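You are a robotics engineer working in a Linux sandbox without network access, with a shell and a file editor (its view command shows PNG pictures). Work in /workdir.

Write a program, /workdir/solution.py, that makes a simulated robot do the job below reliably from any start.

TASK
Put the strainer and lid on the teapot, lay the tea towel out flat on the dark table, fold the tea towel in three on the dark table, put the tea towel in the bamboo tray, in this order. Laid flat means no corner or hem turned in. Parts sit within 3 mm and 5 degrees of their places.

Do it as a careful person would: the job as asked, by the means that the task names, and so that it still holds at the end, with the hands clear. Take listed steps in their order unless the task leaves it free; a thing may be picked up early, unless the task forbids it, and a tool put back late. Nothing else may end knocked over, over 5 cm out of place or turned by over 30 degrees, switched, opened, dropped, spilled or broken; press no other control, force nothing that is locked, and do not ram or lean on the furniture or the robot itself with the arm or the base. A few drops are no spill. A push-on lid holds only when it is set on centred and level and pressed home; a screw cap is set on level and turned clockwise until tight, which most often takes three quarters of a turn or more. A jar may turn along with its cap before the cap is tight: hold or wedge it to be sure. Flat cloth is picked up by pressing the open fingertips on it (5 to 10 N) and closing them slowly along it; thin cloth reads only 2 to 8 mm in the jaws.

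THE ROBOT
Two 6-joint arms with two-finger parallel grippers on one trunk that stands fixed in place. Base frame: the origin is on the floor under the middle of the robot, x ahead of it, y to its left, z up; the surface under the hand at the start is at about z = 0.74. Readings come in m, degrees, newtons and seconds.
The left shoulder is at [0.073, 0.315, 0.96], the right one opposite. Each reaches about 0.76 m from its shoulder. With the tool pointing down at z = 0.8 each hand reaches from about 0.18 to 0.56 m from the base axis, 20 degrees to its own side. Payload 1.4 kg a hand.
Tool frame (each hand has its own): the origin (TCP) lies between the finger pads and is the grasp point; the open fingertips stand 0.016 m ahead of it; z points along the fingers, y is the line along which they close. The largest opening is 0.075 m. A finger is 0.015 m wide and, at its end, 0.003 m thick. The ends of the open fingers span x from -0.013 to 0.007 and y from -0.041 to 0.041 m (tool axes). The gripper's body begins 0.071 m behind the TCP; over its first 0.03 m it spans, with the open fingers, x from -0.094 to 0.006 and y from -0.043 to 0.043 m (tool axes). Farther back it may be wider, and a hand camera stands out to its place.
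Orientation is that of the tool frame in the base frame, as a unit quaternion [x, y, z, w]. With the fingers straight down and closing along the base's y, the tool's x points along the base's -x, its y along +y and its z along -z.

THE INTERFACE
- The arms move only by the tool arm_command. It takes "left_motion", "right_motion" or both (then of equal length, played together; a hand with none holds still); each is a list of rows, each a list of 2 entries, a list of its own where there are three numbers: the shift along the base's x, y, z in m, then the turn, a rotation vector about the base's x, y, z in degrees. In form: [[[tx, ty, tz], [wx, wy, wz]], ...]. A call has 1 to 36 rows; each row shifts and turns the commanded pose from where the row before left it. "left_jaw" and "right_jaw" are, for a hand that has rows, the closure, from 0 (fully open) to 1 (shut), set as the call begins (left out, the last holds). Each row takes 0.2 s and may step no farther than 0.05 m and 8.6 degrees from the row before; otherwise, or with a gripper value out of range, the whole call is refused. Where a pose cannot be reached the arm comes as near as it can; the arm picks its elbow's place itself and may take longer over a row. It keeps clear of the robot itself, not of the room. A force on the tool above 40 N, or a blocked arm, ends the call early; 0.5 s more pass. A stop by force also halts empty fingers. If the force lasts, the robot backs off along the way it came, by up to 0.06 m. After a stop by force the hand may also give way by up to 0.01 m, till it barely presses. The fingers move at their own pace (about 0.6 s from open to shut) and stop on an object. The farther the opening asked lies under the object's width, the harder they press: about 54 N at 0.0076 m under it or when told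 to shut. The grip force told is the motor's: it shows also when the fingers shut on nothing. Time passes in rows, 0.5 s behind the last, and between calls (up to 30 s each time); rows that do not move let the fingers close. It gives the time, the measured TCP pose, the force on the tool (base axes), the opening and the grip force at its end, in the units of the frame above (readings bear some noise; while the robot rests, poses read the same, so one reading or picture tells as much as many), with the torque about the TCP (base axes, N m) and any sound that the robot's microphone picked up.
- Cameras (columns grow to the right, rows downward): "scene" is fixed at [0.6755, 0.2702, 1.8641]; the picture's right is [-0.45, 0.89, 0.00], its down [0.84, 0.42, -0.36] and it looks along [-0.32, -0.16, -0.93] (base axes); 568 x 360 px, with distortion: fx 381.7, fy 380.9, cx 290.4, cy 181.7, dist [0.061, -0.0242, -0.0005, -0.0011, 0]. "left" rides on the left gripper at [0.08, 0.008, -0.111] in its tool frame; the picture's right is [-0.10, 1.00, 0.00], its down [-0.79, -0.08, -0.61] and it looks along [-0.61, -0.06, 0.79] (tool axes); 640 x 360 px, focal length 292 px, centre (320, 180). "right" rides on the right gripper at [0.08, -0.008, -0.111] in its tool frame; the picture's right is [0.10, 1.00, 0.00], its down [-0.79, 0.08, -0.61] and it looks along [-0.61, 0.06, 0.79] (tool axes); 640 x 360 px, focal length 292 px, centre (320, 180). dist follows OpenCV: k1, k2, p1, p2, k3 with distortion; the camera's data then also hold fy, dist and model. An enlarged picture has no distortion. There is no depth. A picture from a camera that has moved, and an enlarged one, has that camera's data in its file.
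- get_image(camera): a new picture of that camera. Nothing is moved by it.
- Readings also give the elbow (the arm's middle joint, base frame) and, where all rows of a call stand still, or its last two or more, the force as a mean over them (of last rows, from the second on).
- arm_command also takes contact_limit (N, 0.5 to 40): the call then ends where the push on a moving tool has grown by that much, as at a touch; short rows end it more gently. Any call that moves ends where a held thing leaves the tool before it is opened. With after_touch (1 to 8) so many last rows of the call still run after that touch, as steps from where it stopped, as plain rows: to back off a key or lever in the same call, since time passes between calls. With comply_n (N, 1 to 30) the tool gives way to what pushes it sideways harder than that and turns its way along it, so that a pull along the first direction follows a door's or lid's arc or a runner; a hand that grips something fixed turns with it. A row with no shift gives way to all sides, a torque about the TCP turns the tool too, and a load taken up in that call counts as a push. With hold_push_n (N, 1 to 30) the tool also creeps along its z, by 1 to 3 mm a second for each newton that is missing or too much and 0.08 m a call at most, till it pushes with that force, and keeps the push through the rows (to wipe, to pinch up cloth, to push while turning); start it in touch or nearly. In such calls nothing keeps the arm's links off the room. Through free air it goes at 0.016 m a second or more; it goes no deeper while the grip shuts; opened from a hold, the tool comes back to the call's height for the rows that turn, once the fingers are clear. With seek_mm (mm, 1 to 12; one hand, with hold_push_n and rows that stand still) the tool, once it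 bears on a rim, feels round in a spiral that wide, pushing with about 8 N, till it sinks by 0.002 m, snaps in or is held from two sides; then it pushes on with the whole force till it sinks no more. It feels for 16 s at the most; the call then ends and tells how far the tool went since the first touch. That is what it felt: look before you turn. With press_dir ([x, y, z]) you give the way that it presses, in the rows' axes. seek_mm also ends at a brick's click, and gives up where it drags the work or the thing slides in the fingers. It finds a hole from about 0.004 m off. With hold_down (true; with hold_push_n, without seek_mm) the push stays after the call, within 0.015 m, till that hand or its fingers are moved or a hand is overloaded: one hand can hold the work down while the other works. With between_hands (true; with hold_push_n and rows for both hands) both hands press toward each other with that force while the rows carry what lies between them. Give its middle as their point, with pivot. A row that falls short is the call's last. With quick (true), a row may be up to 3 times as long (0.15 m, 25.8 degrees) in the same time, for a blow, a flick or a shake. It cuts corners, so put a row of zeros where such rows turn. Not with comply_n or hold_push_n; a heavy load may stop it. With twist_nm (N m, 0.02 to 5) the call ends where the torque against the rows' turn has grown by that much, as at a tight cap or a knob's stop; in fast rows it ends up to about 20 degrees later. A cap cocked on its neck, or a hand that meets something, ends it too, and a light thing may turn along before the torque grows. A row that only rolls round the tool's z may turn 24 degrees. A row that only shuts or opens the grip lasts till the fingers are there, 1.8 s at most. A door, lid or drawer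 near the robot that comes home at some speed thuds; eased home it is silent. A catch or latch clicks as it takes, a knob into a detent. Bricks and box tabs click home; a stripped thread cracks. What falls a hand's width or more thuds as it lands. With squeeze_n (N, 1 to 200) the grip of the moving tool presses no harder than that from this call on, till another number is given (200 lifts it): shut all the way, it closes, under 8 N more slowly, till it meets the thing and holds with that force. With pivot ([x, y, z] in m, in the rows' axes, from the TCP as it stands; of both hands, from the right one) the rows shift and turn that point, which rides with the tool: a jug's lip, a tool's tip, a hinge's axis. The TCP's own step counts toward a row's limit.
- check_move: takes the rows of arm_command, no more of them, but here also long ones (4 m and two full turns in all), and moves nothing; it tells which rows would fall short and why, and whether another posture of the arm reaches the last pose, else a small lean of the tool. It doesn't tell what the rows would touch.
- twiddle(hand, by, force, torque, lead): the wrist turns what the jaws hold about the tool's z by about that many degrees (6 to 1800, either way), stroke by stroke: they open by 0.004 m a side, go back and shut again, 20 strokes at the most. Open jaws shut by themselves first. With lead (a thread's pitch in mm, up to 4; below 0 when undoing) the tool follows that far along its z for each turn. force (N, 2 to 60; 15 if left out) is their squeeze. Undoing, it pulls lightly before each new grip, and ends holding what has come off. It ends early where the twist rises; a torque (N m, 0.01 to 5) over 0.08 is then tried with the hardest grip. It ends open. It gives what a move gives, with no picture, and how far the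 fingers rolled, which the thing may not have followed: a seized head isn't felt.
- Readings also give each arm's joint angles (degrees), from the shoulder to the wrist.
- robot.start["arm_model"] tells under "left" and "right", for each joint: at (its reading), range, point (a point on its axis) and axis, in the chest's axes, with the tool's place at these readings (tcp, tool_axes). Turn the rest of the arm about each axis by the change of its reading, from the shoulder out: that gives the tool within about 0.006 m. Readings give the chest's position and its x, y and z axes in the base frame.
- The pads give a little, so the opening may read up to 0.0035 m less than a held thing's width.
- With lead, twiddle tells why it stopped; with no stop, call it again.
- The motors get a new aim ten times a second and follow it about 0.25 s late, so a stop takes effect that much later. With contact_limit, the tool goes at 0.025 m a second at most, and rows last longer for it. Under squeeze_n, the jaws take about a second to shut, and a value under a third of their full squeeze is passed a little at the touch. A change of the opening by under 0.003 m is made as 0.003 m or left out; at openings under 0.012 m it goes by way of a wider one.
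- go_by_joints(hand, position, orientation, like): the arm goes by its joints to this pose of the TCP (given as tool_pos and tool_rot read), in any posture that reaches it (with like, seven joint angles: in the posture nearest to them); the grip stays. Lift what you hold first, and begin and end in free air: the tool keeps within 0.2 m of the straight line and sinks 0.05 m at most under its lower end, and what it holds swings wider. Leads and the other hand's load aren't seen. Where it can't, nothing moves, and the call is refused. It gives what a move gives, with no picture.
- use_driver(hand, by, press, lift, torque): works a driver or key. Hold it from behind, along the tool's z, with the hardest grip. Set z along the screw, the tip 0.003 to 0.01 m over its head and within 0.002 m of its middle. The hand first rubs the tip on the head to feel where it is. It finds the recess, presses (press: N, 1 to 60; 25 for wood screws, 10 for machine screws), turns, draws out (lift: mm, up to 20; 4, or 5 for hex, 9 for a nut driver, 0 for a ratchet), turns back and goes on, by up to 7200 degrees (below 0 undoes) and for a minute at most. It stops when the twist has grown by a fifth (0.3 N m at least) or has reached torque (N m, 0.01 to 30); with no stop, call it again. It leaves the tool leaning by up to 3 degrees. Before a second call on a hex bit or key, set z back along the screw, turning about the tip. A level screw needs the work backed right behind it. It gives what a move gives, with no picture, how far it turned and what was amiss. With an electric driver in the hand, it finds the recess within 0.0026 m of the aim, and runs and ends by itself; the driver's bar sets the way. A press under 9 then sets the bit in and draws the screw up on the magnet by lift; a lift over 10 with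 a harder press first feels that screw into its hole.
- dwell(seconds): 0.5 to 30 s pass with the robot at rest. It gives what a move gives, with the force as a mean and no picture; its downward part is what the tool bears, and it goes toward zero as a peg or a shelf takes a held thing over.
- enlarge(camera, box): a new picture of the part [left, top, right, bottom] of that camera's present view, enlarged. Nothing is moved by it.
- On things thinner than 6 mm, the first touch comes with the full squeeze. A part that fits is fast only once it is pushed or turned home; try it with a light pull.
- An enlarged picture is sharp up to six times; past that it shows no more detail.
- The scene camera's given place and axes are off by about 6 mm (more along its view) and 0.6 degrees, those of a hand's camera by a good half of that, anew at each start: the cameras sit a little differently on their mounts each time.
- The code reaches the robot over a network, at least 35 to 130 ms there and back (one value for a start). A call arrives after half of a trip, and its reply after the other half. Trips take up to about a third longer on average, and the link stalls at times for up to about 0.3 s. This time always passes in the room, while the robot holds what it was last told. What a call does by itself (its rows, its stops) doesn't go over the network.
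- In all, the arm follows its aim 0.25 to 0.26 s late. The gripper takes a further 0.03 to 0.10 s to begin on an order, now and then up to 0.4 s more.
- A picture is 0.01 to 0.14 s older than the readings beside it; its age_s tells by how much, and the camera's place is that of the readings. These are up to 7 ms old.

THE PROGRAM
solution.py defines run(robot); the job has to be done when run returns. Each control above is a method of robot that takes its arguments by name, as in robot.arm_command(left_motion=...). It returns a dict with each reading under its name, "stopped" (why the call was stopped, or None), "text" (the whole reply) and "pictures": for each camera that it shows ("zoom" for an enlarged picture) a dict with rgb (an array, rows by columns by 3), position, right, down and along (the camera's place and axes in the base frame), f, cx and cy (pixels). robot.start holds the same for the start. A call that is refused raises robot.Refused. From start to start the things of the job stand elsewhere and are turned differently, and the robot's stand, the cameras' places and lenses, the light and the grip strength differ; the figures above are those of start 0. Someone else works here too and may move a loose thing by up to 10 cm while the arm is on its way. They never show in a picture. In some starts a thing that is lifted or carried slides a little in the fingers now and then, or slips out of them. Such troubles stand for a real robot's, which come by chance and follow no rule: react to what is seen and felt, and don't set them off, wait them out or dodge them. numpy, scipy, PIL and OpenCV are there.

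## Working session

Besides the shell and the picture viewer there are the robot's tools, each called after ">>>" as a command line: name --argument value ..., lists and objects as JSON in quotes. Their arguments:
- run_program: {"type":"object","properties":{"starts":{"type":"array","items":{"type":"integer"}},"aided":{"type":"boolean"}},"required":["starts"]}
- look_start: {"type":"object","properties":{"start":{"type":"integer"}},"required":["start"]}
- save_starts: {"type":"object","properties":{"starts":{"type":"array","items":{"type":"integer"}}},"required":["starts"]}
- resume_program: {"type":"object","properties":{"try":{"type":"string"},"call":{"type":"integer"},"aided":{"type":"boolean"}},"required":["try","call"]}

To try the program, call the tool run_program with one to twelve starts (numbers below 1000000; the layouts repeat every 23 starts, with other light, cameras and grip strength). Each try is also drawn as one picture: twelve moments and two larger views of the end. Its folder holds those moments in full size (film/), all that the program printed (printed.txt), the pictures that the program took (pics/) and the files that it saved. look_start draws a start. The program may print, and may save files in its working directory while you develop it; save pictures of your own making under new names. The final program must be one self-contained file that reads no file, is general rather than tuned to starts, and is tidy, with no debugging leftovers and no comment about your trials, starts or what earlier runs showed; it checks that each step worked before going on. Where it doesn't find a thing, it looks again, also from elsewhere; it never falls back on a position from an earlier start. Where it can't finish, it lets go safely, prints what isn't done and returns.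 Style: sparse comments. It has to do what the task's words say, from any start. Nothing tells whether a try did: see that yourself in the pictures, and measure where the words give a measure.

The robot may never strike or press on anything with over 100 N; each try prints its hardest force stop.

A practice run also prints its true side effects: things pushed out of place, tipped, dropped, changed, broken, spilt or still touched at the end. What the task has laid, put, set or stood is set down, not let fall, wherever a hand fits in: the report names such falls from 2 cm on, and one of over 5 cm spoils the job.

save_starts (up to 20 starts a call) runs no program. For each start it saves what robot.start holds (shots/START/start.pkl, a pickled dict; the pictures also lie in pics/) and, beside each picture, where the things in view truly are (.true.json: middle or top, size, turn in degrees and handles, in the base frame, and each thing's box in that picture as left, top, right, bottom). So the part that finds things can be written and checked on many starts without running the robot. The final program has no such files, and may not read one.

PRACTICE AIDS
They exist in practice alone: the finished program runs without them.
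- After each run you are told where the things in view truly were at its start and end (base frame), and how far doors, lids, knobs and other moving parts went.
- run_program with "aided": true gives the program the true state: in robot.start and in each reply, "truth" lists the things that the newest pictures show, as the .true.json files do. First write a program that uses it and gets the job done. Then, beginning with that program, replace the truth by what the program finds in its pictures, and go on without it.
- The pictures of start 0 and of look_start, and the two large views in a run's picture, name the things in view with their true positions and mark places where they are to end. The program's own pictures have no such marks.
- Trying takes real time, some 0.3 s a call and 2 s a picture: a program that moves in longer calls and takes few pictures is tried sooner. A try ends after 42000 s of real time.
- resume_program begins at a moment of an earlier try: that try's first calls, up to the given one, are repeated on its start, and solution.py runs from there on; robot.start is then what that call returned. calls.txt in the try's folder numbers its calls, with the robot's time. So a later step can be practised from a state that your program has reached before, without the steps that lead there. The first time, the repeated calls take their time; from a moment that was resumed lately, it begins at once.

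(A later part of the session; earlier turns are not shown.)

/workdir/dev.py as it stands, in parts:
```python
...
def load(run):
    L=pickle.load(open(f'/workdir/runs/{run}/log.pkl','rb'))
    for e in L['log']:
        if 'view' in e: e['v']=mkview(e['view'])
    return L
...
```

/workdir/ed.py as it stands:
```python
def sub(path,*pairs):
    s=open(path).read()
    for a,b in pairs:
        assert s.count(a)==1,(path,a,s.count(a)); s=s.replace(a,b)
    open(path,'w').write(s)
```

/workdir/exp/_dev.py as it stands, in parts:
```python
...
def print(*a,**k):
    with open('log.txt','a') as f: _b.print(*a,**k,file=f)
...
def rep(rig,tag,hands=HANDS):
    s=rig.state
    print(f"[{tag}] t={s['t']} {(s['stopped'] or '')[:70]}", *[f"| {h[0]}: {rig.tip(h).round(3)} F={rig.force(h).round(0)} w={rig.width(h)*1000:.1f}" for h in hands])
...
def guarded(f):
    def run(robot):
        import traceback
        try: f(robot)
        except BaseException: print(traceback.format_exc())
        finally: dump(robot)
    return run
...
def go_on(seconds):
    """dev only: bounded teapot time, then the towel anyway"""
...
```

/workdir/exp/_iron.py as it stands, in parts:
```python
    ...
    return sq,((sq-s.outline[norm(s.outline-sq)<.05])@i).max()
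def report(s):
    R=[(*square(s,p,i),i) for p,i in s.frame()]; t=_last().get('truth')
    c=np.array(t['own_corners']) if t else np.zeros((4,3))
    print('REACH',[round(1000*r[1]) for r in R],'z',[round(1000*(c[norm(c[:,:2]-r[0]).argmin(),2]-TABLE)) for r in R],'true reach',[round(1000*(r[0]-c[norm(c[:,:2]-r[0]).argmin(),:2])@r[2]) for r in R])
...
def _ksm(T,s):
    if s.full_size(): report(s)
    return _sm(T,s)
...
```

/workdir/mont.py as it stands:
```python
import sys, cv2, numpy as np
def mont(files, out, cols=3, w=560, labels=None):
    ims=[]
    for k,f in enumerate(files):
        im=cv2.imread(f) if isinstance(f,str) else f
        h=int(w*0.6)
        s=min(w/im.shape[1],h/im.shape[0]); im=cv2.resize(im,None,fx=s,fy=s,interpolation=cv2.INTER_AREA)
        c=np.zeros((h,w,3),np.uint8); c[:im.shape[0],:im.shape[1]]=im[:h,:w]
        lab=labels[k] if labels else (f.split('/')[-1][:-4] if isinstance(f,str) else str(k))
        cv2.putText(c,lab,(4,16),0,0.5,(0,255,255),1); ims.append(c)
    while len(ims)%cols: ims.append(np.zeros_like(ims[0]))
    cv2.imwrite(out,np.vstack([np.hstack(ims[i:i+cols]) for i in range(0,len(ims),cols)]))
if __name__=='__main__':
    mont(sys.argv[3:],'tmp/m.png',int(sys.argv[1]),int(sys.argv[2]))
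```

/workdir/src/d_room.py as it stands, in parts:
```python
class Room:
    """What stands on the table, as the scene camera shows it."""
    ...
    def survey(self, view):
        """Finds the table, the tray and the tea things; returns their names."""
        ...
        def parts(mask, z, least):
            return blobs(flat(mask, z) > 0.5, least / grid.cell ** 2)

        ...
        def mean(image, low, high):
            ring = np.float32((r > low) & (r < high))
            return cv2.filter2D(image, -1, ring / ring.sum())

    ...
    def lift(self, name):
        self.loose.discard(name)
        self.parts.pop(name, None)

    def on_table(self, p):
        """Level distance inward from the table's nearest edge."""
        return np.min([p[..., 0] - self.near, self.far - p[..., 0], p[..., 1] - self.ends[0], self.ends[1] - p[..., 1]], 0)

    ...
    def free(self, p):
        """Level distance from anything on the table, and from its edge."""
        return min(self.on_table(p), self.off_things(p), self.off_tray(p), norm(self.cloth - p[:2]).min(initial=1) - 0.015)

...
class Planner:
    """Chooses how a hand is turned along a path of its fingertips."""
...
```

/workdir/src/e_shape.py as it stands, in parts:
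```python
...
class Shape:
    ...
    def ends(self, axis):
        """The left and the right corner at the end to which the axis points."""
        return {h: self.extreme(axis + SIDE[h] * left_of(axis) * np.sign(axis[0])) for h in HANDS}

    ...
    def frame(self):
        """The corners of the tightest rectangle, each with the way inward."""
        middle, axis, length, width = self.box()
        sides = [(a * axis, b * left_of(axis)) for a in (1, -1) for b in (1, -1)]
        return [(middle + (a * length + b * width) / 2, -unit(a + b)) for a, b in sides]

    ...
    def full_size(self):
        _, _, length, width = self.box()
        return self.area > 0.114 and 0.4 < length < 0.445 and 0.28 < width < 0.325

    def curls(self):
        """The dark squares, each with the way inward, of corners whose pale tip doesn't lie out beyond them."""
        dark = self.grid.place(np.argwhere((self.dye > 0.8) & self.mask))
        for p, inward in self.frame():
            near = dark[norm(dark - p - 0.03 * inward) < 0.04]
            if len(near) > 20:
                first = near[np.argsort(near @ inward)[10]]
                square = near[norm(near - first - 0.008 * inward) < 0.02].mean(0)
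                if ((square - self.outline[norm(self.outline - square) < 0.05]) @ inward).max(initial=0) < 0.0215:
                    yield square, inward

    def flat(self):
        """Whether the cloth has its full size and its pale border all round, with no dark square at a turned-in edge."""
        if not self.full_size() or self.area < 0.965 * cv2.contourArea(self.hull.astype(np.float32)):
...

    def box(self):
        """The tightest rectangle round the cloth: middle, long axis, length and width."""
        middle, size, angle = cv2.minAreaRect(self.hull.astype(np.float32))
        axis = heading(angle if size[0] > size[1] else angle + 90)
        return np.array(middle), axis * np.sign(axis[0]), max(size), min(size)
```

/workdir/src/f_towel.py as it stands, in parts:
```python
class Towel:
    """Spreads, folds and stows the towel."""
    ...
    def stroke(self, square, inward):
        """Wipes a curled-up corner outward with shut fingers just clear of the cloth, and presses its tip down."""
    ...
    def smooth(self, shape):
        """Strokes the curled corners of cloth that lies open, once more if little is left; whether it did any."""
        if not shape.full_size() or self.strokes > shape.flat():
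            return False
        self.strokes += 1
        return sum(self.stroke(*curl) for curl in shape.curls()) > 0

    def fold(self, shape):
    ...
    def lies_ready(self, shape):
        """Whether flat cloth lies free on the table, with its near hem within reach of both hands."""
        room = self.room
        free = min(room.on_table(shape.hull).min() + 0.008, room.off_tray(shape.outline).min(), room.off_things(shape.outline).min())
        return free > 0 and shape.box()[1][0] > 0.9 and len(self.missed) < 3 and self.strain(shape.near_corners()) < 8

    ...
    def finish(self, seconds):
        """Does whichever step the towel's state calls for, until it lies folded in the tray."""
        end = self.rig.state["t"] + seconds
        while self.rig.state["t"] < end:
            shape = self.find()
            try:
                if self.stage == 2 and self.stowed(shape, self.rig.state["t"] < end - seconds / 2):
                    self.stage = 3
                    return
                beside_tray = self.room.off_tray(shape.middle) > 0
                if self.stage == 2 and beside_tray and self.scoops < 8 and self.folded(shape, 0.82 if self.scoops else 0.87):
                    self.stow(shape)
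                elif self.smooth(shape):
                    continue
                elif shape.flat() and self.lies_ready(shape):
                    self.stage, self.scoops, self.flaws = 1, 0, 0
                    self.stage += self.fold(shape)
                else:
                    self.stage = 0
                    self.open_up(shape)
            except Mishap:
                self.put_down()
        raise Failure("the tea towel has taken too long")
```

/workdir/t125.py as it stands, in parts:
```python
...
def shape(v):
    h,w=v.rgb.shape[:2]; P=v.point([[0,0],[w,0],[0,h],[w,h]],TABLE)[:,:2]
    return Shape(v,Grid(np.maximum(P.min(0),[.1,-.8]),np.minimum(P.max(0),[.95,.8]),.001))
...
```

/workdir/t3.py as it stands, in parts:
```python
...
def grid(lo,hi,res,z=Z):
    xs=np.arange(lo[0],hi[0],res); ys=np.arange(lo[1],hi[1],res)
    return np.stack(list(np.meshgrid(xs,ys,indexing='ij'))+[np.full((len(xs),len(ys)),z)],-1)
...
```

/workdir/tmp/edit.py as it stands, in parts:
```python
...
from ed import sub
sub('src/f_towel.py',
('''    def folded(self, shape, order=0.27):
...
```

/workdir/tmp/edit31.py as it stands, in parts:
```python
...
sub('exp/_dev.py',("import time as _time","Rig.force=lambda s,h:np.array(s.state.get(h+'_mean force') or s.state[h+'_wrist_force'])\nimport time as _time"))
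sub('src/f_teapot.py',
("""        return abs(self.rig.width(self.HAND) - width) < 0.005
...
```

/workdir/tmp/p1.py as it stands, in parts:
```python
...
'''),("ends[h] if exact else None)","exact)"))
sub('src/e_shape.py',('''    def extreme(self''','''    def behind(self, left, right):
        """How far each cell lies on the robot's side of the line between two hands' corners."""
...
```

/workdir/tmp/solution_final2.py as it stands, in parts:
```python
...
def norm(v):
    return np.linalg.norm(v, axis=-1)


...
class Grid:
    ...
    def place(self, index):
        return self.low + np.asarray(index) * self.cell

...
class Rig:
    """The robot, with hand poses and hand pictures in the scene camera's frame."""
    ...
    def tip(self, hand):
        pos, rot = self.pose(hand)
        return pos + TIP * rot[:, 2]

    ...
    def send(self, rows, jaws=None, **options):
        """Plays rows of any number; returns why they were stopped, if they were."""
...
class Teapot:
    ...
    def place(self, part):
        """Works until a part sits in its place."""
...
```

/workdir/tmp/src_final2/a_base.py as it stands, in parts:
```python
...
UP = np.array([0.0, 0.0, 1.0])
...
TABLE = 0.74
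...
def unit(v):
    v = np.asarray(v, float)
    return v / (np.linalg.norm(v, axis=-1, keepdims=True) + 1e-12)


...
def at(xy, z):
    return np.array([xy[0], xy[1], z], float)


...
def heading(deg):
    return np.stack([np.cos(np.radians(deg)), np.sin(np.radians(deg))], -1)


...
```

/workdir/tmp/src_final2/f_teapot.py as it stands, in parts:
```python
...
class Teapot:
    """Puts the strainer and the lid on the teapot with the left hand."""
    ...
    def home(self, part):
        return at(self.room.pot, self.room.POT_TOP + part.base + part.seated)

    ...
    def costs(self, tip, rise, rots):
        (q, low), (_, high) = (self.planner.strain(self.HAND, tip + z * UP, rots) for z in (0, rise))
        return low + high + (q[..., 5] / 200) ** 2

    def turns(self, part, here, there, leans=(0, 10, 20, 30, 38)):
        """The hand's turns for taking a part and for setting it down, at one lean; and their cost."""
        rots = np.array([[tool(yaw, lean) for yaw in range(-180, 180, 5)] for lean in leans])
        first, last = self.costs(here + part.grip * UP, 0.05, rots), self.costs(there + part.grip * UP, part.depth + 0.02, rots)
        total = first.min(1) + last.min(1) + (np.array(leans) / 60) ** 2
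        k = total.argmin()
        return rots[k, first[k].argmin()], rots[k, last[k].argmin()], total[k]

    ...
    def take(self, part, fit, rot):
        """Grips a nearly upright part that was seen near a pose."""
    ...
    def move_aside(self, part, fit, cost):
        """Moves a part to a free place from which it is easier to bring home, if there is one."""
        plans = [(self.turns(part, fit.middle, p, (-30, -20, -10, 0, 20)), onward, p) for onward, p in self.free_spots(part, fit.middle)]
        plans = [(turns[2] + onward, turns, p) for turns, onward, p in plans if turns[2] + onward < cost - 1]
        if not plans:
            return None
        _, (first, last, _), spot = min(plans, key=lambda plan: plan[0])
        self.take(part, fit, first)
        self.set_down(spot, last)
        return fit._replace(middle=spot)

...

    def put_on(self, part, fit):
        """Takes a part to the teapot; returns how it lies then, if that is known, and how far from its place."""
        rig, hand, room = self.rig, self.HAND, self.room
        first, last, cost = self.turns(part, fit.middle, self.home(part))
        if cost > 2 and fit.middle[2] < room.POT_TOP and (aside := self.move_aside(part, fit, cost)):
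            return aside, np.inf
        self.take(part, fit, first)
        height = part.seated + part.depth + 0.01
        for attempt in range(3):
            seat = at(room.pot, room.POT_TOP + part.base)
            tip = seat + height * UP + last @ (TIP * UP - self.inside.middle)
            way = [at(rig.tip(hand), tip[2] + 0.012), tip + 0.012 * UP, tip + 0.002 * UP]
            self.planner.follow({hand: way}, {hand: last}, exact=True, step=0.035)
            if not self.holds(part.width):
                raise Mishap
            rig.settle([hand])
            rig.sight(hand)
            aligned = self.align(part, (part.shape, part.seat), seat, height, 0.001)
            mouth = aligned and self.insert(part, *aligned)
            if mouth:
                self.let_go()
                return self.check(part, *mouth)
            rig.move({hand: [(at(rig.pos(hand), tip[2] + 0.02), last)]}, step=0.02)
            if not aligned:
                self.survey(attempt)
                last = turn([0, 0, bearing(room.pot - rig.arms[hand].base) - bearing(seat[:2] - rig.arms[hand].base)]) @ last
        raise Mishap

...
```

View /workdir/tmp/m.png

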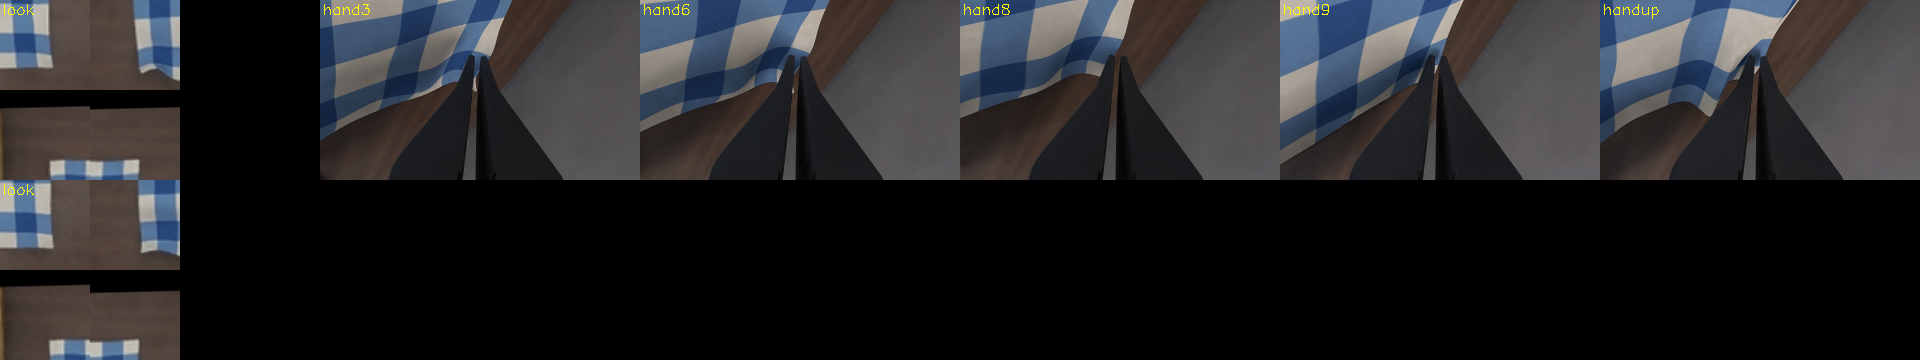

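```bash
cd /workdir; cp tmp/src_final2/e_shape.py src/e_shape.py; python3 - <<'E'
from ed import sub
sub('src/e_shape.py',('''    def box(self):
''','''    def curls(self):
        """The dark squares, each with the way inward, of corners whose pale tip doesn't lie out beyond them."""
        dark = self.grid.place(np.argwhere((self.dye > 0.8) & self.mask))
        for p, inward in self.frame():
            near = dark[norm(dark - p - 0.03 * inward) < 0.04]
            if len(near) > 20:
                first = near[np.argsort(near @ inward)[10]]
                square = near[norm(near - first - 0.008 * inward) < 0.02].mean(0)
                if ((square - self.outline[norm(self.outline - square) < 0.05]) @ inward).max(initial=0) < 0.0215:
                    yield square, inward

    def box(self):
'''))
sub('src/f_towel.py',('''        """Strokes the curled corners of cloth that lies open, once more if little is left; whether it did any."""
        if not shape.full_size() or self.strokes > shape.flat():
            return False
        self.strokes += 1
        return sum(self.stroke(*curl) for curl in shape.curls()) > 0
''','''        """Strokes the curled tips of cloth that is otherwise flat, twice at most; whether it did any."""
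        self.strokes += 1
        return self.strokes <= 2 and sum(self.stroke(*curl) for curl in shape.curls()) > 0
'''),('''                elif self.smooth(shape):
                    continue
                elif shape.flat() and self.lies_ready(shape):
''','''                elif shape.flat() and self.lies_ready(shape):
                    if self.smooth(shape):
                        continue
'''))
sub('exp/_iron.py',('if s.full_size(): report(s)','report(s)'))
E
cat > t140.py <<'E'
from dev import *
import json
for k in range(23):
    st=pickle.load(open(f'shots/{k}/start.pkl','rb'))
    class P: start=st
    rig=Rig(P()); room=Room(); v=rig.first['scene'][0]; v.rgb=np.clip(v.rgb*rig.gains['scene']+.5,0,255).astype(np.uint8); room.survey(v)
    T=json.load(open(f'shots/{k}/pics/000_scene.true.json')); T=T if isinstance(T,list) else T.get('things',T)
    P_={t['name']:np.array(t.get('centre') or t.get('top') or [0,0,0]) for t in T}
    print(k,'near %.3f ends'%room.near,room.ends.round(2),*[f"{n[-4:]} {P_[n][:2].round(2)} edge {room.on_table(P_[n]):.3f}" for n in ('tea strainer','teapot lid','teapot') if n in P_])
E
python3 t140.py; tail -5 runs/089_start451/log.txt 2>/dev/null | cut -c1-200; ls runs/089_start451
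```

```text
0 near 0.204 ends [-0.6   0.69] iner [0.28 0.29] edge 0.079  lid [0.35 0.19] edge 0.149 apot [0.4  0.52] edge 0.166
1 near 0.244 ends [-0.74  0.54] iner [0.48 0.17] edge 0.234  lid [0.32 0.15] edge 0.072 apot [0.63 0.14] edge 0.207
2 near 0.236 ends [-0.7  0.6] iner [0.3  0.35] edge 0.060  lid [0.35 0.03] edge 0.112 apot [0.48 0.33] edge 0.243
3 near 0.192 ends [-0.74  0.54] iner [0.33 0.28] edge 0.138  lid [0.29 0.1 ] edge 0.098 apot [0.52 0.15] edge 0.252
4 near 0.194 ends [-0.64  0.65] iner [0.26 0.21] edge 0.070  lid [0.26 0.45] edge 0.064 apot [0.63 0.15] edge 0.157
5 near 0.210 ends [-0.67  0.62] iner [0.37 0.5 ] edge 0.120  lid [0.3  0.21] edge 0.087 apot [0.44 0.34] edge 0.234
6 near 0.194 ends [-0.74  0.55] iner [0.41 0.2 ] edge 0.216  lid [0.28 0.03] edge 0.084 apot [0.55 0.25] edge 0.218
7 near 0.288 ends [-0.69  0.6 ] iner [0.4  0.47] edge 0.116  lid [0.35 0.19] edge 0.061 apot [0.58 0.32] edge 0.276
8 near 0.298 ends [-0.64  0.64] iner [0.38 0.44] edge 0.086  lid [0.41 0.16] edge 0.110 apot [0.55 0.22] edge 0.252
9 near 0.242 ends [-0.66  0.64] iner [0.32 0.43] edge 0.079  lid [0.37 0.24] edge 0.124 apot [0.55 0.35] edge 0.286
10 near 0.188 ends [-0.75  0.54] iner [0.25 0.28] edge 0.061  lid [0.48 0.14] edge 0.287 apot [0.45 0.3 ] edge 0.237
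11 near 0.230 ends [-0.59  0.63] iner [0.29 0.46] edge 0.063  lid [0.38 0.39] edge 0.154 apot [0.4  0.25] edge 0.167
12 near 0.306 ends [-0.59  0.69] iner [0.34 0.33] edge 0.036  lid [0.37 0.23] edge 0.066 apot [0.49 0.41] edge 0.184
13 near 0.246 ends [-0.59  0.69] iner [0.34 0.49] edge 0.090  lid [0.4  0.31] edge 0.156 apot [0.6 0.3] edge 0.236
14 near 0.240 ends [-0.69  0.61] iner [0.24 0.26] edge 0.005  lid [0.34 0.24] edge 0.097 apot [0.56 0.22] edge 0.281
15 near 0.244 ends [-0.79  0.5 ] iner [0.31 0.13] edge 0.067  lid [0.32 0.  ] edge 0.076 apot [0.6  0.08] edge 0.234
16 near 0.202 ends [-0.7   0.58] iner [0.28 0.18] edge 0.083  lid [0.34 0.09] edge 0.141 apot [0.52 0.32] edge 0.263
17 near 0.276 ends [-0.76  0.54] iner [0.38 0.3 ] edge 0.100  lid [0.36 0.07] edge 0.086 apot [0.55 0.22] edge 0.269
18 near 0.304 ends [-0.55  0.68] iner [0.41 0.42] edge 0.107  lid [0.42 0.22] edge 0.113 apot [0.59 0.46] edge 0.224
19 near 0.194 ends [-0.61  0.66] iner [0.27 0.39] edge 0.079  lid [0.21 0.27] edge 0.013 apot [0.42 0.43] edge 0.224
20 near 0.196 ends [-0.78  0.51] iner [0.52 0.21] edge 0.265  lid [0.3  0.28] edge 0.106 apot [0.39 0.03] edge 0.192
21 near 0.296 ends [-0.62  0.55] iner [0.41 0.45] edge 0.096  lid [0.4  0.26] edge 0.105 apot [0.47 0.1 ] edge 0.172
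22 near 0.284 ends [-0.7   0.57] iner [0.36 0.35] edge 0.079  lid [0.37 0.25] edge 0.090 apot [0.57 0.3 ] edge 0.264
calls.txt
film
film.png
printed.txt
solution.py
```

```bash
cd /workdir; python3 - <<'E'
from ed import sub
sub('src/f_teapot.py',('''    def put_on(self, part, fit):
''','''    def draw_in(self, rot):
        """Carries a part that was taken near the table's edge inward, low over a free way, before it is raised."""
        room, here = self.room, self.rig.tip(self.HAND)
        if room.on_table(here) > 0.09:
            return
        shifts = [at(r * heading(a), 0.022) for r in (0.04, 0.07, 0.1) for a in range(0, 360, 20)]
        shifts = [by for by in shifts if room.on_table(here + by) > room.on_table(here) + 0.025
                  and all(room.free(p) >= min(0.05, room.on_table(p)) for p in np.linspace(here + 0.02 * unit(by), here + by, 5))
                  and self.costs(here + by, 0.07, rot) < self.costs(here, 0.07, rot) + 0.7]
        if shifts:
            by = max(shifts, key=lambda by: min(room.on_table(here + by), 0.14) - 0.2 * norm(by))
            self.rig.send({self.HAND: [(by * UP, 0 * UP)] + [(at(by, 0) / 4, 0 * UP)] * 4})

    def put_on(self, part, fit):
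'''),('''        self.take(part, fit, first)
        height =''','''        self.take(part, fit, first)
        self.draw_in(first)
        height ='''))
E
sed -n 44,50p src/a_base.py
cat > t141.py <<'E'
from dev import *
for k in range(23):
    st=pickle.load(open(f'shots/{k}/start.pkl','rb'))
    class P: start=st
    rig=Rig(P()); room=Room(); v=rig.first['scene'][0]; v.rgb=np.clip(v.rgb*rig.gains['scene']+.5,0,255).astype(np.uint8); room.survey(v)
    if room.pot is None or room.tray is None: print(k,'unseen'); continue
    K=Teapot(rig,room,Planner(rig,room)); print(k,end=' ')
    for part in K.PARTS:
        if part.name not in room.parts: continue
        m=at(room.parts[part.name],TABLE+part.standing); first=K.turns(part,m,K.home(part))[0]; room.lift(part.name)
        here=m+part.grip*UP; rig.tip=lambda h:here; out=[]; rig.send=lambda r:out.append(np.sum([x[0] for x in r['left']],0)); t=time.time()
        K.draw_in(first); print(part.name,'%.3f'%room.on_table(here),'->',*[(o.round(3),round(room.on_table(here+o),3)) for o in out],'%.1fs'%(time.time()-t),end=' | ')
    print()
E
python3 t141.py
```

```text
def at(xy, z):
    return np.array([xy[0], xy[1], z], float)


def on_cloth(points):
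0 strainer 0.092 -> 0.0s | lid 0.164 -> 0.0s | 
1 strainer 0.240 -> 0.0s | lid 0.077 -> (array([0.07 , 0.   , 0.022]), np.float64(0.147)) 0.0s | 
2 strainer 0.058 -> (array([ 0.077, -0.064,  0.022]), np.float64(0.135)) 0.0s | lid 0.111 -> 0.0s | 
3 strainer 0.140 -> 0.0s | lid 0.101 -> 0.0s | 
4 strainer 0.072 -> (array([0.07 , 0.   , 0.022]), np.float64(0.142)) 0.0s | lid 0.065 -> (array([0.07 , 0.   , 0.022]), np.float64(0.135)) 0.0s | 
5 strainer 0.146 -> 0.0s | lid 0.106 -> 0.0s | 
6 strainer 0.220 -> 0.0s | lid 0.088 -> (array([0.07 , 0.   , 0.022]), np.float64(0.158)) 0.0s | 
7 strainer 0.116 -> 0.0s | lid 0.061 -> (array([0.1  , 0.   , 0.022]), np.float64(0.161)) 0.0s | 
8 strainer 0.092 -> 0.0s | lid 0.116 -> 0.0s | 
9 strainer 0.082 -> (array([0.07 , 0.   , 0.022]), np.float64(0.152)) 0.0s | lid 0.127 -> 0.0s | 
10 strainer 0.066 -> (array([0.07 , 0.   , 0.022]), np.float64(0.136)) 0.0s | lid 0.288 -> 0.0s | 
11 strainer 0.058 -> (array([0.066, 0.024, 0.022]), np.float64(0.124)) 0.0s | lid 0.147 -> 0.0s | 
12 strainer 0.054 -> 0.0s | lid 0.082 -> (array([0.07 , 0.   , 0.022]), np.float64(0.152)) 0.0s | 
13 strainer 0.094 -> 0.0s | lid 0.159 -> 0.0s | 
14 strainer 0.008 -> (array([0.05 , 0.087, 0.022]), np.float64(0.058)) 0.0s | lid 0.097 -> 0.0s | 
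15 strainer 0.076 -> (array([0.07 , 0.   , 0.022]), np.float64(0.146)) 0.0s | lid 0.080 -> (array([0.07 , 0.   , 0.022]), np.float64(0.15)) 0.0s | 
16 strainer 0.092 -> 0.0s | lid 0.160 -> 0.0s | 
17 strainer 0.088 -> (array([0.054, 0.045, 0.022]), np.float64(0.142)) 0.0s | lid 0.073 -> (array([0.07 , 0.   , 0.022]), np.float64(0.143)) 0.0s | 
18 strainer 0.120 -> 0.0s | lid 0.125 -> 0.0s | 
19 strainer 0.072 -> (array([ 0.066, -0.024,  0.022]), np.float64(0.138)) 0.0s | lid 0.005 -> (array([0.1  , 0.   , 0.022]), np.float64(0.105)) 0.0s | 
20 strainer 0.262 -> 0.0s | lid 0.108 -> 0.0s | 
21 strainer 0.096 -> 0.0s | lid 0.114 -> 0.0s | 
22 strainer 0.072 -> (array([0.07 , 0.   , 0.022]), np.float64(0.142)) 0.0s | lid 0.082 -> (array([0.07 , 0.   , 0.022]), np.float64(0.152)) 0.0s | 
```

```bash
cd /workdir; python3 - <<'E'
import json
for k in (14,19,12):
    T=json.load(open(f'shots/{k}/pics/000_scene.true.json')); T=T if isinstance(T,list) else T.get('things',T)
    print(k,[(t['name'],t.get('centre') or t.get('top'),t.get('size')) for t in T if t['name'] in('dark table','tea strainer','teapot lid')])
E
python3 mont.py 3 568 shots/14/pics/000_scene.png shots/19/pics/000_scene.png runs/088_start451/pics/000_scene.png
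```

```text
14 [('tea strainer', [0.245, 0.259, 0.77], [0.058, 0.058, 0.06]), ('teapot lid', [0.337, 0.241, 0.757], [0.058, 0.058, 0.035]), ('dark table', [0.535, -0.05, 0.74], [1.28, 0.58])]
19 [('tea strainer', [0.273, 0.386, 0.77], [0.058, 0.058, 0.06]), ('teapot lid', [0.207, 0.267, 0.757], [0.058, 0.058, 0.035]), ('dark table', [0.485, 0.0, 0.74], [1.28, 0.58])]
12 [('tea strainer', [0.342, 0.326, 0.77], [0.058, 0.058, 0.06]), ('teapot lid', [0.372, 0.233, 0.757], [0.058, 0.058, 0.035]), ('dark table', [0.585, 0.05, 0.74], [1.28, 0.58])]
```

View /workdir/tmp/m.png

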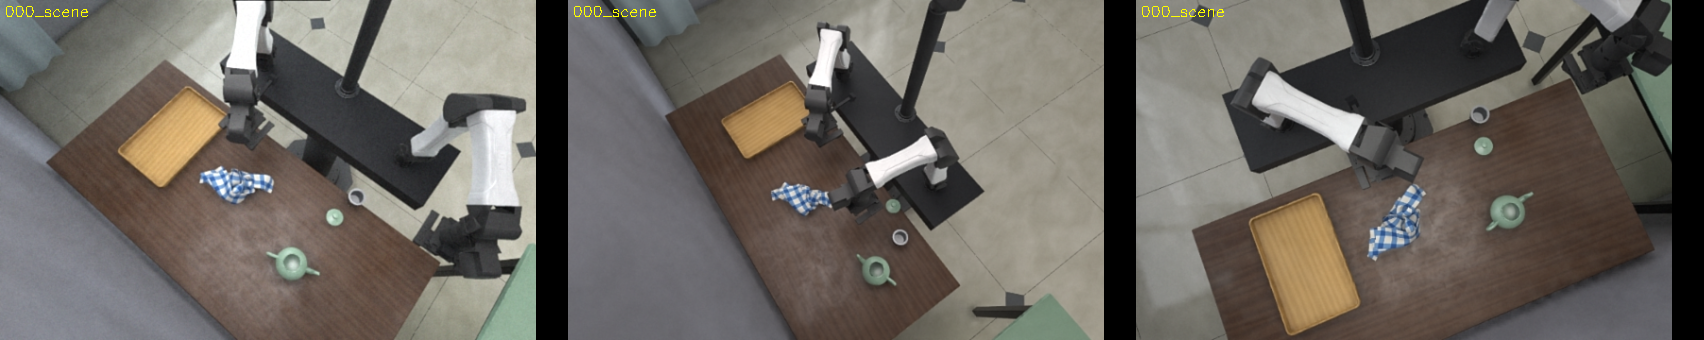

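```bash
cd /workdir; python3 - <<'E'
from ed import sub
sub('src/f_teapot.py',('for r in (0.04, 0.07, 0.1) for a in range(0, 360, 20)]','for r in (0.04, 0.07, 0.1, 0.14) for a in range(0, 360, 10)]'),
('min(0.05, room.on_table(p)) for p in np.linspace(here + 0.02 * unit(by), here + by, 5))','min(0.045, room.on_table(p)) for p in np.linspace(here + 0.02 * unit(by), here + by, 7))'),
('[(at(by, 0) / 4, 0 * UP)] * 4','[(at(by, 0) / 5, 0 * UP)] * 5'))
E
python3 t141.py | grep -E "^(2|11|12|14|19) "
cat > exp/e37.py <<'E'
go_on(300)
_di=Teapot.draw_in
def _kdi(K,rot):
    rep(K.rig,'before',['left']); _di(K,rot); rep(K.rig,'drawn',['left'])
Teapot.draw_in=_kdi
Towel.finish=lambda T,s:None
run=guarded(_run)
E
python3 build.py exp/e37.py
```

```text
2 strainer 0.058 -> (array([ 0.087, -0.05 ,  0.022]), np.float64(0.145)) 0.1s | lid 0.111 -> 0.0s | 
11 strainer 0.058 -> (array([0.098, 0.017, 0.022]), np.float64(0.135)) 0.1s | lid 0.147 -> 0.0s | 
12 strainer 0.054 -> (array([ 0.098, -0.017,  0.022]), np.float64(0.152)) 0.0s | lid 0.082 -> (array([0.07 , 0.   , 0.022]), np.float64(0.152)) 0.1s | 
14 strainer 0.008 -> (array([0.09 , 0.107, 0.022]), np.float64(0.098)) 0.0s | lid 0.097 -> 0.0s | 
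19 strainer 0.072 -> (array([ 0.066, -0.024,  0.022]), np.float64(0.138)) 0.1s | lid 0.005 -> (array([0.14 , 0.   , 0.022]), np.float64(0.145)) 0.1s | 
```

>>> run_program --starts '[484,485,487,490,494,495,497,502]' --aided true

```text
start 484: the program ran to its end; ended at 87 s after 90 calls; force stops 0; side effects: none; picture: runs/096_start484/film.png
truly, at the start (base frame, m): teapot middle [0.631, 0.135, 0.778], turned -13.0 degrees; tea strainer middle [0.478, 0.173, 0.77], turned -76.0 degrees; teapot lid middle [0.316, 0.149, 0.757], turned -171.0 degrees; tea towel middle [0.547, -0.109, 0.762], its own corners [[0.523, 0.007, 0.741], [0.498, -0.094, 0.741], [0.626, -0.219, 0.741], [0.519, -0.168, 0.767]], 17% lying open; dark table top [0.535, -0.1, 0.74], turned -90.0 degrees; towel tray top [0.46, -0.46, 0.746], turned -90.0 degrees; bamboo tray middle [0.46, -0.46, 0.751], turned -90.0 degrees
truly, at the end (base frame, m): teapot middle [0.631, 0.135, 0.778], turned -13.0 degrees; tea strainer middle [0.632, 0.134, 0.796], turned -76.0 degrees; teapot lid middle [0.631, 0.134, 0.836], turned -130.0 degrees; tea towel middle [0.547, -0.109, 0.762], its own corners [[0.523, 0.007, 0.741], [0.498, -0.094, 0.741], [0.626, -0.219, 0.741], [0.519, -0.168, 0.767]], 17% lying open; towel tray top [0.46, -0.46, 0.746], turned -90.0 degrees; bamboo tray middle [0.46, -0.46, 0.751], turned -90.0 degrees

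start 485: the program ran to its end; ended at 72 s after 76 calls; force stops 0; side effects: none; picture: runs/096_start485/film.png
truly, at the start (base frame, m): teapot middle [0.479, 0.326, 0.778], turned -41.0 degrees; tea strainer middle [0.296, 0.349, 0.77], turned 75.0 degrees; teapot lid middle [0.348, 0.035, 0.757], turned -171.0 degrees; tea towel middle [0.514, -0.111, 0.76], its own corners [[0.525, 0.004, 0.741], [0.471, -0.075, 0.741], [0.539, -0.246, 0.743], [0.532, -0.143, 0.782]], 21% lying open; dark table top [0.535, -0.05, 0.74], turned -90.0 degrees; towel tray top [0.46, -0.41, 0.746], turned -90.0 degrees; bamboo tray middle [0.46, -0.41, 0.751], turned -90.0 degrees
truly, at the end (base frame, m): teapot middle [0.479, 0.326, 0.778], turned -41.0 degrees; tea strainer middle [0.479, 0.324, 0.796], turned 73.0 degrees; teapot lid middle [0.479, 0.325, 0.836], turned -122.0 degrees; tea towel middle [0.514, -0.111, 0.76], its own corners [[0.525, 0.004, 0.741], [0.471, -0.075, 0.741], [0.539, -0.246, 0.743], [0.532, -0.143, 0.782]], 21% lying open; dark table top [0.535, -0.05, 0.74], turned -90.0 degrees; towel tray top [0.46, -0.41, 0.746], turned -90.0 degrees; bamboo tray middle [0.46, -0.41, 0.751], turned -90.0 degrees

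start 487: the program ran to its end; ended at 91 s after 89 calls; force stops 0; side effects: none; picture: runs/096_start487/film.png
truly, at the start (base frame, m): teapot middle [0.627, 0.152, 0.778], turned -147.0 degrees; tea strainer middle [0.264, 0.209, 0.77], turned -7.0 degrees; teapot lid middle [0.258, 0.448, 0.757], turned 89.0 degrees; tea towel middle [0.482, -0.056, 0.765], its own corners [[0.423, 0.041, 0.741], [0.407, -0.034, 0.741], [0.576, -0.152, 0.741], [0.44, -0.115, 0.756]], 18% lying open; dark table top [0.485, 0.0, 0.74], turned -90.0 degrees; towel tray top [0.41, -0.36, 0.746], turned -90.0 degrees; bamboo tray middle [0.41, -0.36, 0.751], turned -90.0 degrees
truly, at the end (base frame, m): teapot middle [0.627, 0.152, 0.778], turned -147.0 degrees; tea strainer middle [0.626, 0.151, 0.796], turned 85.0 degrees; teapot lid middle [0.627, 0.152, 0.836], turned -52.0 degrees; tea towel middle [0.482, -0.056, 0.765], its own corners [[0.423, 0.041, 0.741], [0.407, -0.034, 0.741], [0.576, -0.152, 0.741], [0.44, -0.115, 0.756]], 18% lying open; dark table top [0.485, 0.0, 0.74], turned -90.0 degrees; towel tray top [0.41, -0.36, 0.746], turned -90.0 degrees; bamboo tray middle [0.41, -0.36, 0.751], turned -90.0 degrees

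start 490: the program ran to its end; ended at 82 s after 78 calls; force stops 0; side effects: none; picture: runs/096_start490/film.png
truly, at the start (base frame, m): teapot middle [0.58, 0.322, 0.778], turned -98.0 degrees; tea strainer middle [0.404, 0.474, 0.77], turned 50.0 degrees; teapot lid middle [0.349, 0.188, 0.757], turned 42.0 degrees; tea towel middle [0.478, -0.124, 0.762], its own corners [[0.418, -0.014, 0.741], [0.454, -0.118, 0.741], [0.582, -0.204, 0.741], [0.447, -0.163, 0.783]], 20% lying open; dark table top [0.585, -0.05, 0.74], turned -90.0 degrees; towel tray top [0.51, -0.41, 0.746], turned -90.0 degrees; bamboo tray middle [0.51, -0.41, 0.751], turned -90.0 degrees
truly, at the end (base frame, m): teapot middle [0.58, 0.322, 0.778], turned -98.0 degrees; tea strainer middle [0.58, 0.321, 0.796], turned 30.0 degrees; teapot lid middle [0.58, 0.321, 0.836], turned 67.0 degrees; tea towel middle [0.478, -0.124, 0.762], its own corners [[0.418, -0.014, 0.741], [0.454, -0.118, 0.741], [0.582, -0.204, 0.741], [0.447, -0.163, 0.783]], 20% lying open; dark table top [0.585, -0.05, 0.74], turned -90.0 degrees; towel tray top [0.51, -0.41, 0.746], turned -90.0 degrees; bamboo tray middle [0.51, -0.41, 0.751], turned -90.0 degrees

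start 494: the program ran to its end; ended at 81 s after 84 calls; force stops 0; side effects: none; picture: runs/096_start494/film.png
truly, at the start (base frame, m): teapot middle [0.397, 0.25, 0.778], turned 3.0 degrees; tea strainer middle [0.293, 0.459, 0.77], turned -3.0 degrees; teapot lid middle [0.384, 0.39, 0.757], turned -17.0 degrees; tea towel middle [0.471, 0.049, 0.76], its own corners [[0.47, 0.169, 0.741], [0.424, 0.092, 0.741], [0.519, -0.093, 0.741], [0.471, 0.025, 0.784]], 18% lying open; dark table top [0.535, 0.05, 0.74], turned -90.0 degrees; towel tray top [0.46, -0.31, 0.746], turned -90.0 degrees; bamboo tray middle [0.46, -0.31, 0.751], turned -90.0 degrees
truly, at the end (base frame, m): teapot middle [0.397, 0.25, 0.778], turned 3.0 degrees; tea strainer middle [0.398, 0.25, 0.796], turned -48.0 degrees; teapot lid middle [0.397, 0.249, 0.836], turned -42.0 degrees; tea towel middle [0.471, 0.049, 0.76], its own corners [[0.47, 0.169, 0.741], [0.424, 0.092, 0.741], [0.519, -0.093, 0.741], [0.471, 0.025, 0.784]], 18% lying open; dark table top [0.535, 0.05, 0.74], turned -90.0 degrees; towel tray top [0.46, -0.31, 0.746], turned -90.0 degrees; bamboo tray middle [0.46, -0.31, 0.751], turned -90.0 degrees

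start 495: the program ran to its end; ended at 111 s after 115 calls; force stops 0; side effects: none; picture: runs/096_start495/film.png
truly, at the start (base frame, m): teapot middle [0.49, 0.407, 0.778], turned 12.0 degrees; tea strainer middle [0.342, 0.326, 0.77], turned -11.0 degrees; teapot lid middle [0.372, 0.233, 0.757], turned -165.0 degrees; tea towel middle [0.615, 0.039, 0.761], its own corners [[0.574, 0.143, 0.741], [0.556, 0.051, 0.741], [0.708, -0.053, 0.743], [0.584, -0.029, 0.764]], 19% lying open; dark table top [0.585, 0.05, 0.74], turned -90.0 degrees; towel tray top [0.51, -0.31, 0.746], turned -90.0 degrees; bamboo tray middle [0.51, -0.31, 0.751], turned -90.0 degrees
truly, at the end (base frame, m): teapot middle [0.49, 0.407, 0.778], turned 12.0 degrees; tea strainer middle [0.49, 0.406, 0.796], turned -1.0 degrees; teapot lid middle [0.49, 0.406, 0.836], turned -131.0 degrees; tea towel middle [0.615, 0.039, 0.761], its own corners [[0.574, 0.143, 0.741], [0.556, 0.051, 0.741], [0.708, -0.053, 0.743], [0.584, -0.029, 0.764]], 19% lying open; dark table top [0.585, 0.05, 0.74], turned -90.0 degrees; towel tray top [0.51, -0.31, 0.746], turned -90.0 degrees

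start 497: the program ran to its end; ended at 95 s after 91 calls; force stops 0; side effects: none; picture: runs/096_start497/film.png
truly, at the start (base frame, m): teapot middle [0.555, 0.221, 0.778], turned -72.0 degrees; tea strainer middle [0.245, 0.259, 0.77], turned -109.0 degrees; teapot lid middle [0.337, 0.241, 0.757], turned -179.0 degrees; tea towel middle [0.46, -0.1, 0.762], its own corners [[0.409, 0.012, 0.741], [0.386, -0.07, 0.741], [0.541, -0.212, 0.741], [0.446, -0.167, 0.754]], 19% lying open; dark table top [0.535, -0.05, 0.74], turned -90.0 degrees; towel tray top [0.46, -0.41, 0.746], turned -90.0 degrees; bamboo tray middle [0.46, -0.41, 0.751], turned -90.0 degrees
truly, at the end (base frame, m): teapot middle [0.555, 0.221, 0.778], turned -72.0 degrees; tea strainer middle [0.555, 0.22, 0.796], turned -14.0 degrees; teapot lid middle [0.555, 0.22, 0.836], turned -174.0 degrees; tea towel middle [0.46, -0.1, 0.762], its own corners [[0.409, 0.012, 0.741], [0.386, -0.07, 0.741], [0.541, -0.212, 0.741], [0.446, -0.167, 0.754]], 19% lying open; dark table top [0.535, -0.05, 0.74], turned -90.0 degrees; towel tray top [0.46, -0.41, 0.746], turned -90.0 degrees; bamboo tray middle [0.46, -0.41, 0.751], turned -90.0 degrees

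start 502: the program ran to its end; ended at 96 s after 94 calls; force stops 0; side effects: none; picture: runs/096_start502/film.png
truly, at the start (base frame, m): teapot middle [0.418, 0.429, 0.778], turned 109.0 degrees; tea strainer middle [0.273, 0.386, 0.77], turned -90.0 degrees; teapot lid middle [0.207, 0.267, 0.757], turned -14.0 degrees; tea towel middle [0.484, 0.036, 0.76], its own corners [[0.416, 0.13, 0.741], [0.422, 0.039, 0.741], [0.595, -0.034, 0.741], [0.469, -0.028, 0.758]], 18% lying open; dark table top [0.485, 0.0, 0.74], turned -90.0 degrees; towel tray top [0.41, -0.36, 0.746], turned -90.0 degrees; bamboo tray middle [0.41, -0.36, 0.751], turned -90.0 degrees
truly, at the end (base frame, m): teapot middle [0.418, 0.429, 0.778], turned 109.0 degrees; tea strainer middle [0.418, 0.43, 0.796], turned -95.0 degrees; teapot lid middle [0.419, 0.43, 0.836], turned 13.0 degrees; tea towel middle [0.484, 0.036, 0.76], its own corners [[0.416, 0.13, 0.741], [0.422, 0.039, 0.741], [0.595, -0.034, 0.741], [0.469, -0.028, 0.758]], 18% lying open; dark table top [0.485, 0.0, 0.74], turned -90.0 degrees; towel tray top [0.41, -0.36, 0.746], turned -90.0 degrees; bamboo tray middle [0.41, -0.36, 0.751], turned -90.0 degrees
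```

```bash
cd /workdir; cp tmp/solution_final2.py solution.py; for d in $(ls -d runs/* | tail -8); do echo $d; grep -E "before|drawn|Done|Stopped|MISHAP|Trace|FAILED" $d/log.txt | cut -c1-90; done
```

```text
runs/096_start484
[before] t=31.2  | l: [0.482 0.18  0.796] F=[ 2. -0. -0.] w=56.7
[drawn] t=31.2  | l: [0.482 0.18  0.796] F=[ 2. -0. -0.] w=56.7
[before] t=61.4  | l: [0.32  0.156 0.766] F=[-0. -0.  0.] w=16.2
[drawn] t=63.4  | l: [0.389 0.156 0.786] F=[-4.  1.  0.] w=16.2
Done: the teapot is closed and the folded tea towel lies in the tray.
runs/096_start485
[before] t=26.8  | l: [0.284 0.347 0.789] F=[0. 0. 0.] w=57.0
[drawn] t=28.7  | l: [0.371 0.296 0.808] F=[-4.  1. -0.] w=56.4
[before] t=57.6  | l: [0.34  0.034 0.764] F=[ 0. -0. -1.] w=15.8
[drawn] t=57.6  | l: [0.34  0.034 0.764] F=[ 0. -0. -1.] w=15.8
Done: the teapot is closed and the folded tea towel lies in the tray.
runs/096_start487
[before] t=29.1  | l: [0.268 0.213 0.793] F=[0. 0. 1.] w=56.3
[drawn] t=31.0  | l: [0.338 0.212 0.814] F=[-3. -1. -0.] w=56.3
[before] t=65.6  | l: [0.262 0.445 0.763] F=[0. 0. 0.] w=16.7
[drawn] t=67.5  | l: [0.36  0.448 0.786] F=[-8. -1.  1.] w=16.7
Done: the teapot is closed and the folded tea towel lies in the tray.
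runs/096_start490
[before] t=32.8  | l: [0.406 0.478 0.796] F=[ 1.  1. -1.] w=56.6
[drawn] t=32.8  | l: [0.406 0.478 0.796] F=[ 1.  1. -1.] w=56.6
[before] t=60.1  | l: [0.351 0.191 0.762] F=[-1.  0.  0.] w=16.8
[drawn] t=62.1  | l: [0.45  0.192 0.783] F=[-5.  1. -0.] w=16.8
Done: the teapot is closed and the folded tea towel lies in the tray.
runs/096_start494
[before] t=30.3  | l: [0.294 0.469 0.792] F=[-0. -1. -0.] w=56.9
[drawn] t=32.2  | l: [0.392 0.489 0.818] F=[-9. -4.  0.] w=56.9
[before] t=60.9  | l: [0.388 0.398 0.762] F=[ 0. -0.  0.] w=16.9
[drawn] t=60.9  | l: [0.388 0.398 0.762] F=[ 0. -0.  0.] w=16.9
Done: the teapot is closed and the folded tea towel lies in the tray.
runs/096_start495
[before] t=26.2  | l: [0.332 0.322 0.79 ] F=[ 0. -0.  1.] w=55.3
[drawn] t=28.0  | l: [0.429 0.307 0.812] F=[-5.  0.  0.] w=55.3
[before] t=50.0  | l: [0.363 0.228 0.76 ] F=[0. 0. 0.] w=16.5
[drawn] t=51.9  | l: [0.433 0.227 0.781] F=[-9.  0.  0.] w=16.5
[before] t=98.2  | l: [0.477 0.512 0.76 ] F=[-1. -0. -0.] w=17.0
[drawn] t=98.2  | l: [0.477 0.512 0.76 ] F=[-1. -0. -0.] w=17.0
Done: the teapot is closed and the folded tea towel lies in the tray.
runs/096_start497
[before] t=26.9  | l: [0.236 0.247 0.794] F=[ 1. -0. -0.] w=56.8
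[drawn] t=28.9  | l: [0.287 0.16  0.816] F=[-6. -0.  0.] w=56.8
[before] t=75.9  | l: [0.328 0.234 0.764] F=[-1.  0. -0.] w=16.4
[drawn] t=75.9  | l: [0.328 0.234 0.764] F=[-1.  0. -0.] w=16.4
Done: the teapot is closed and the folded tea towel lies in the tray.
runs/096_start502
[before] t=31.1  | l: [0.275 0.388 0.792] F=[ 1. -0.  1.] w=56.6
[drawn] t=33.1  | l: [0.338 0.368 0.812] F=[-2. -0. -2.] w=56.6
[before] t=73.3  | l: [0.27  0.271 0.761] F=[-1.  1.  0.] w=16.7
[drawn] t=75.3  | l: [0.34  0.268 0.781] F=[-3.  0.  0.] w=16.7
Done: the teapot is closed and the folded tea towel lies in the tray.
```

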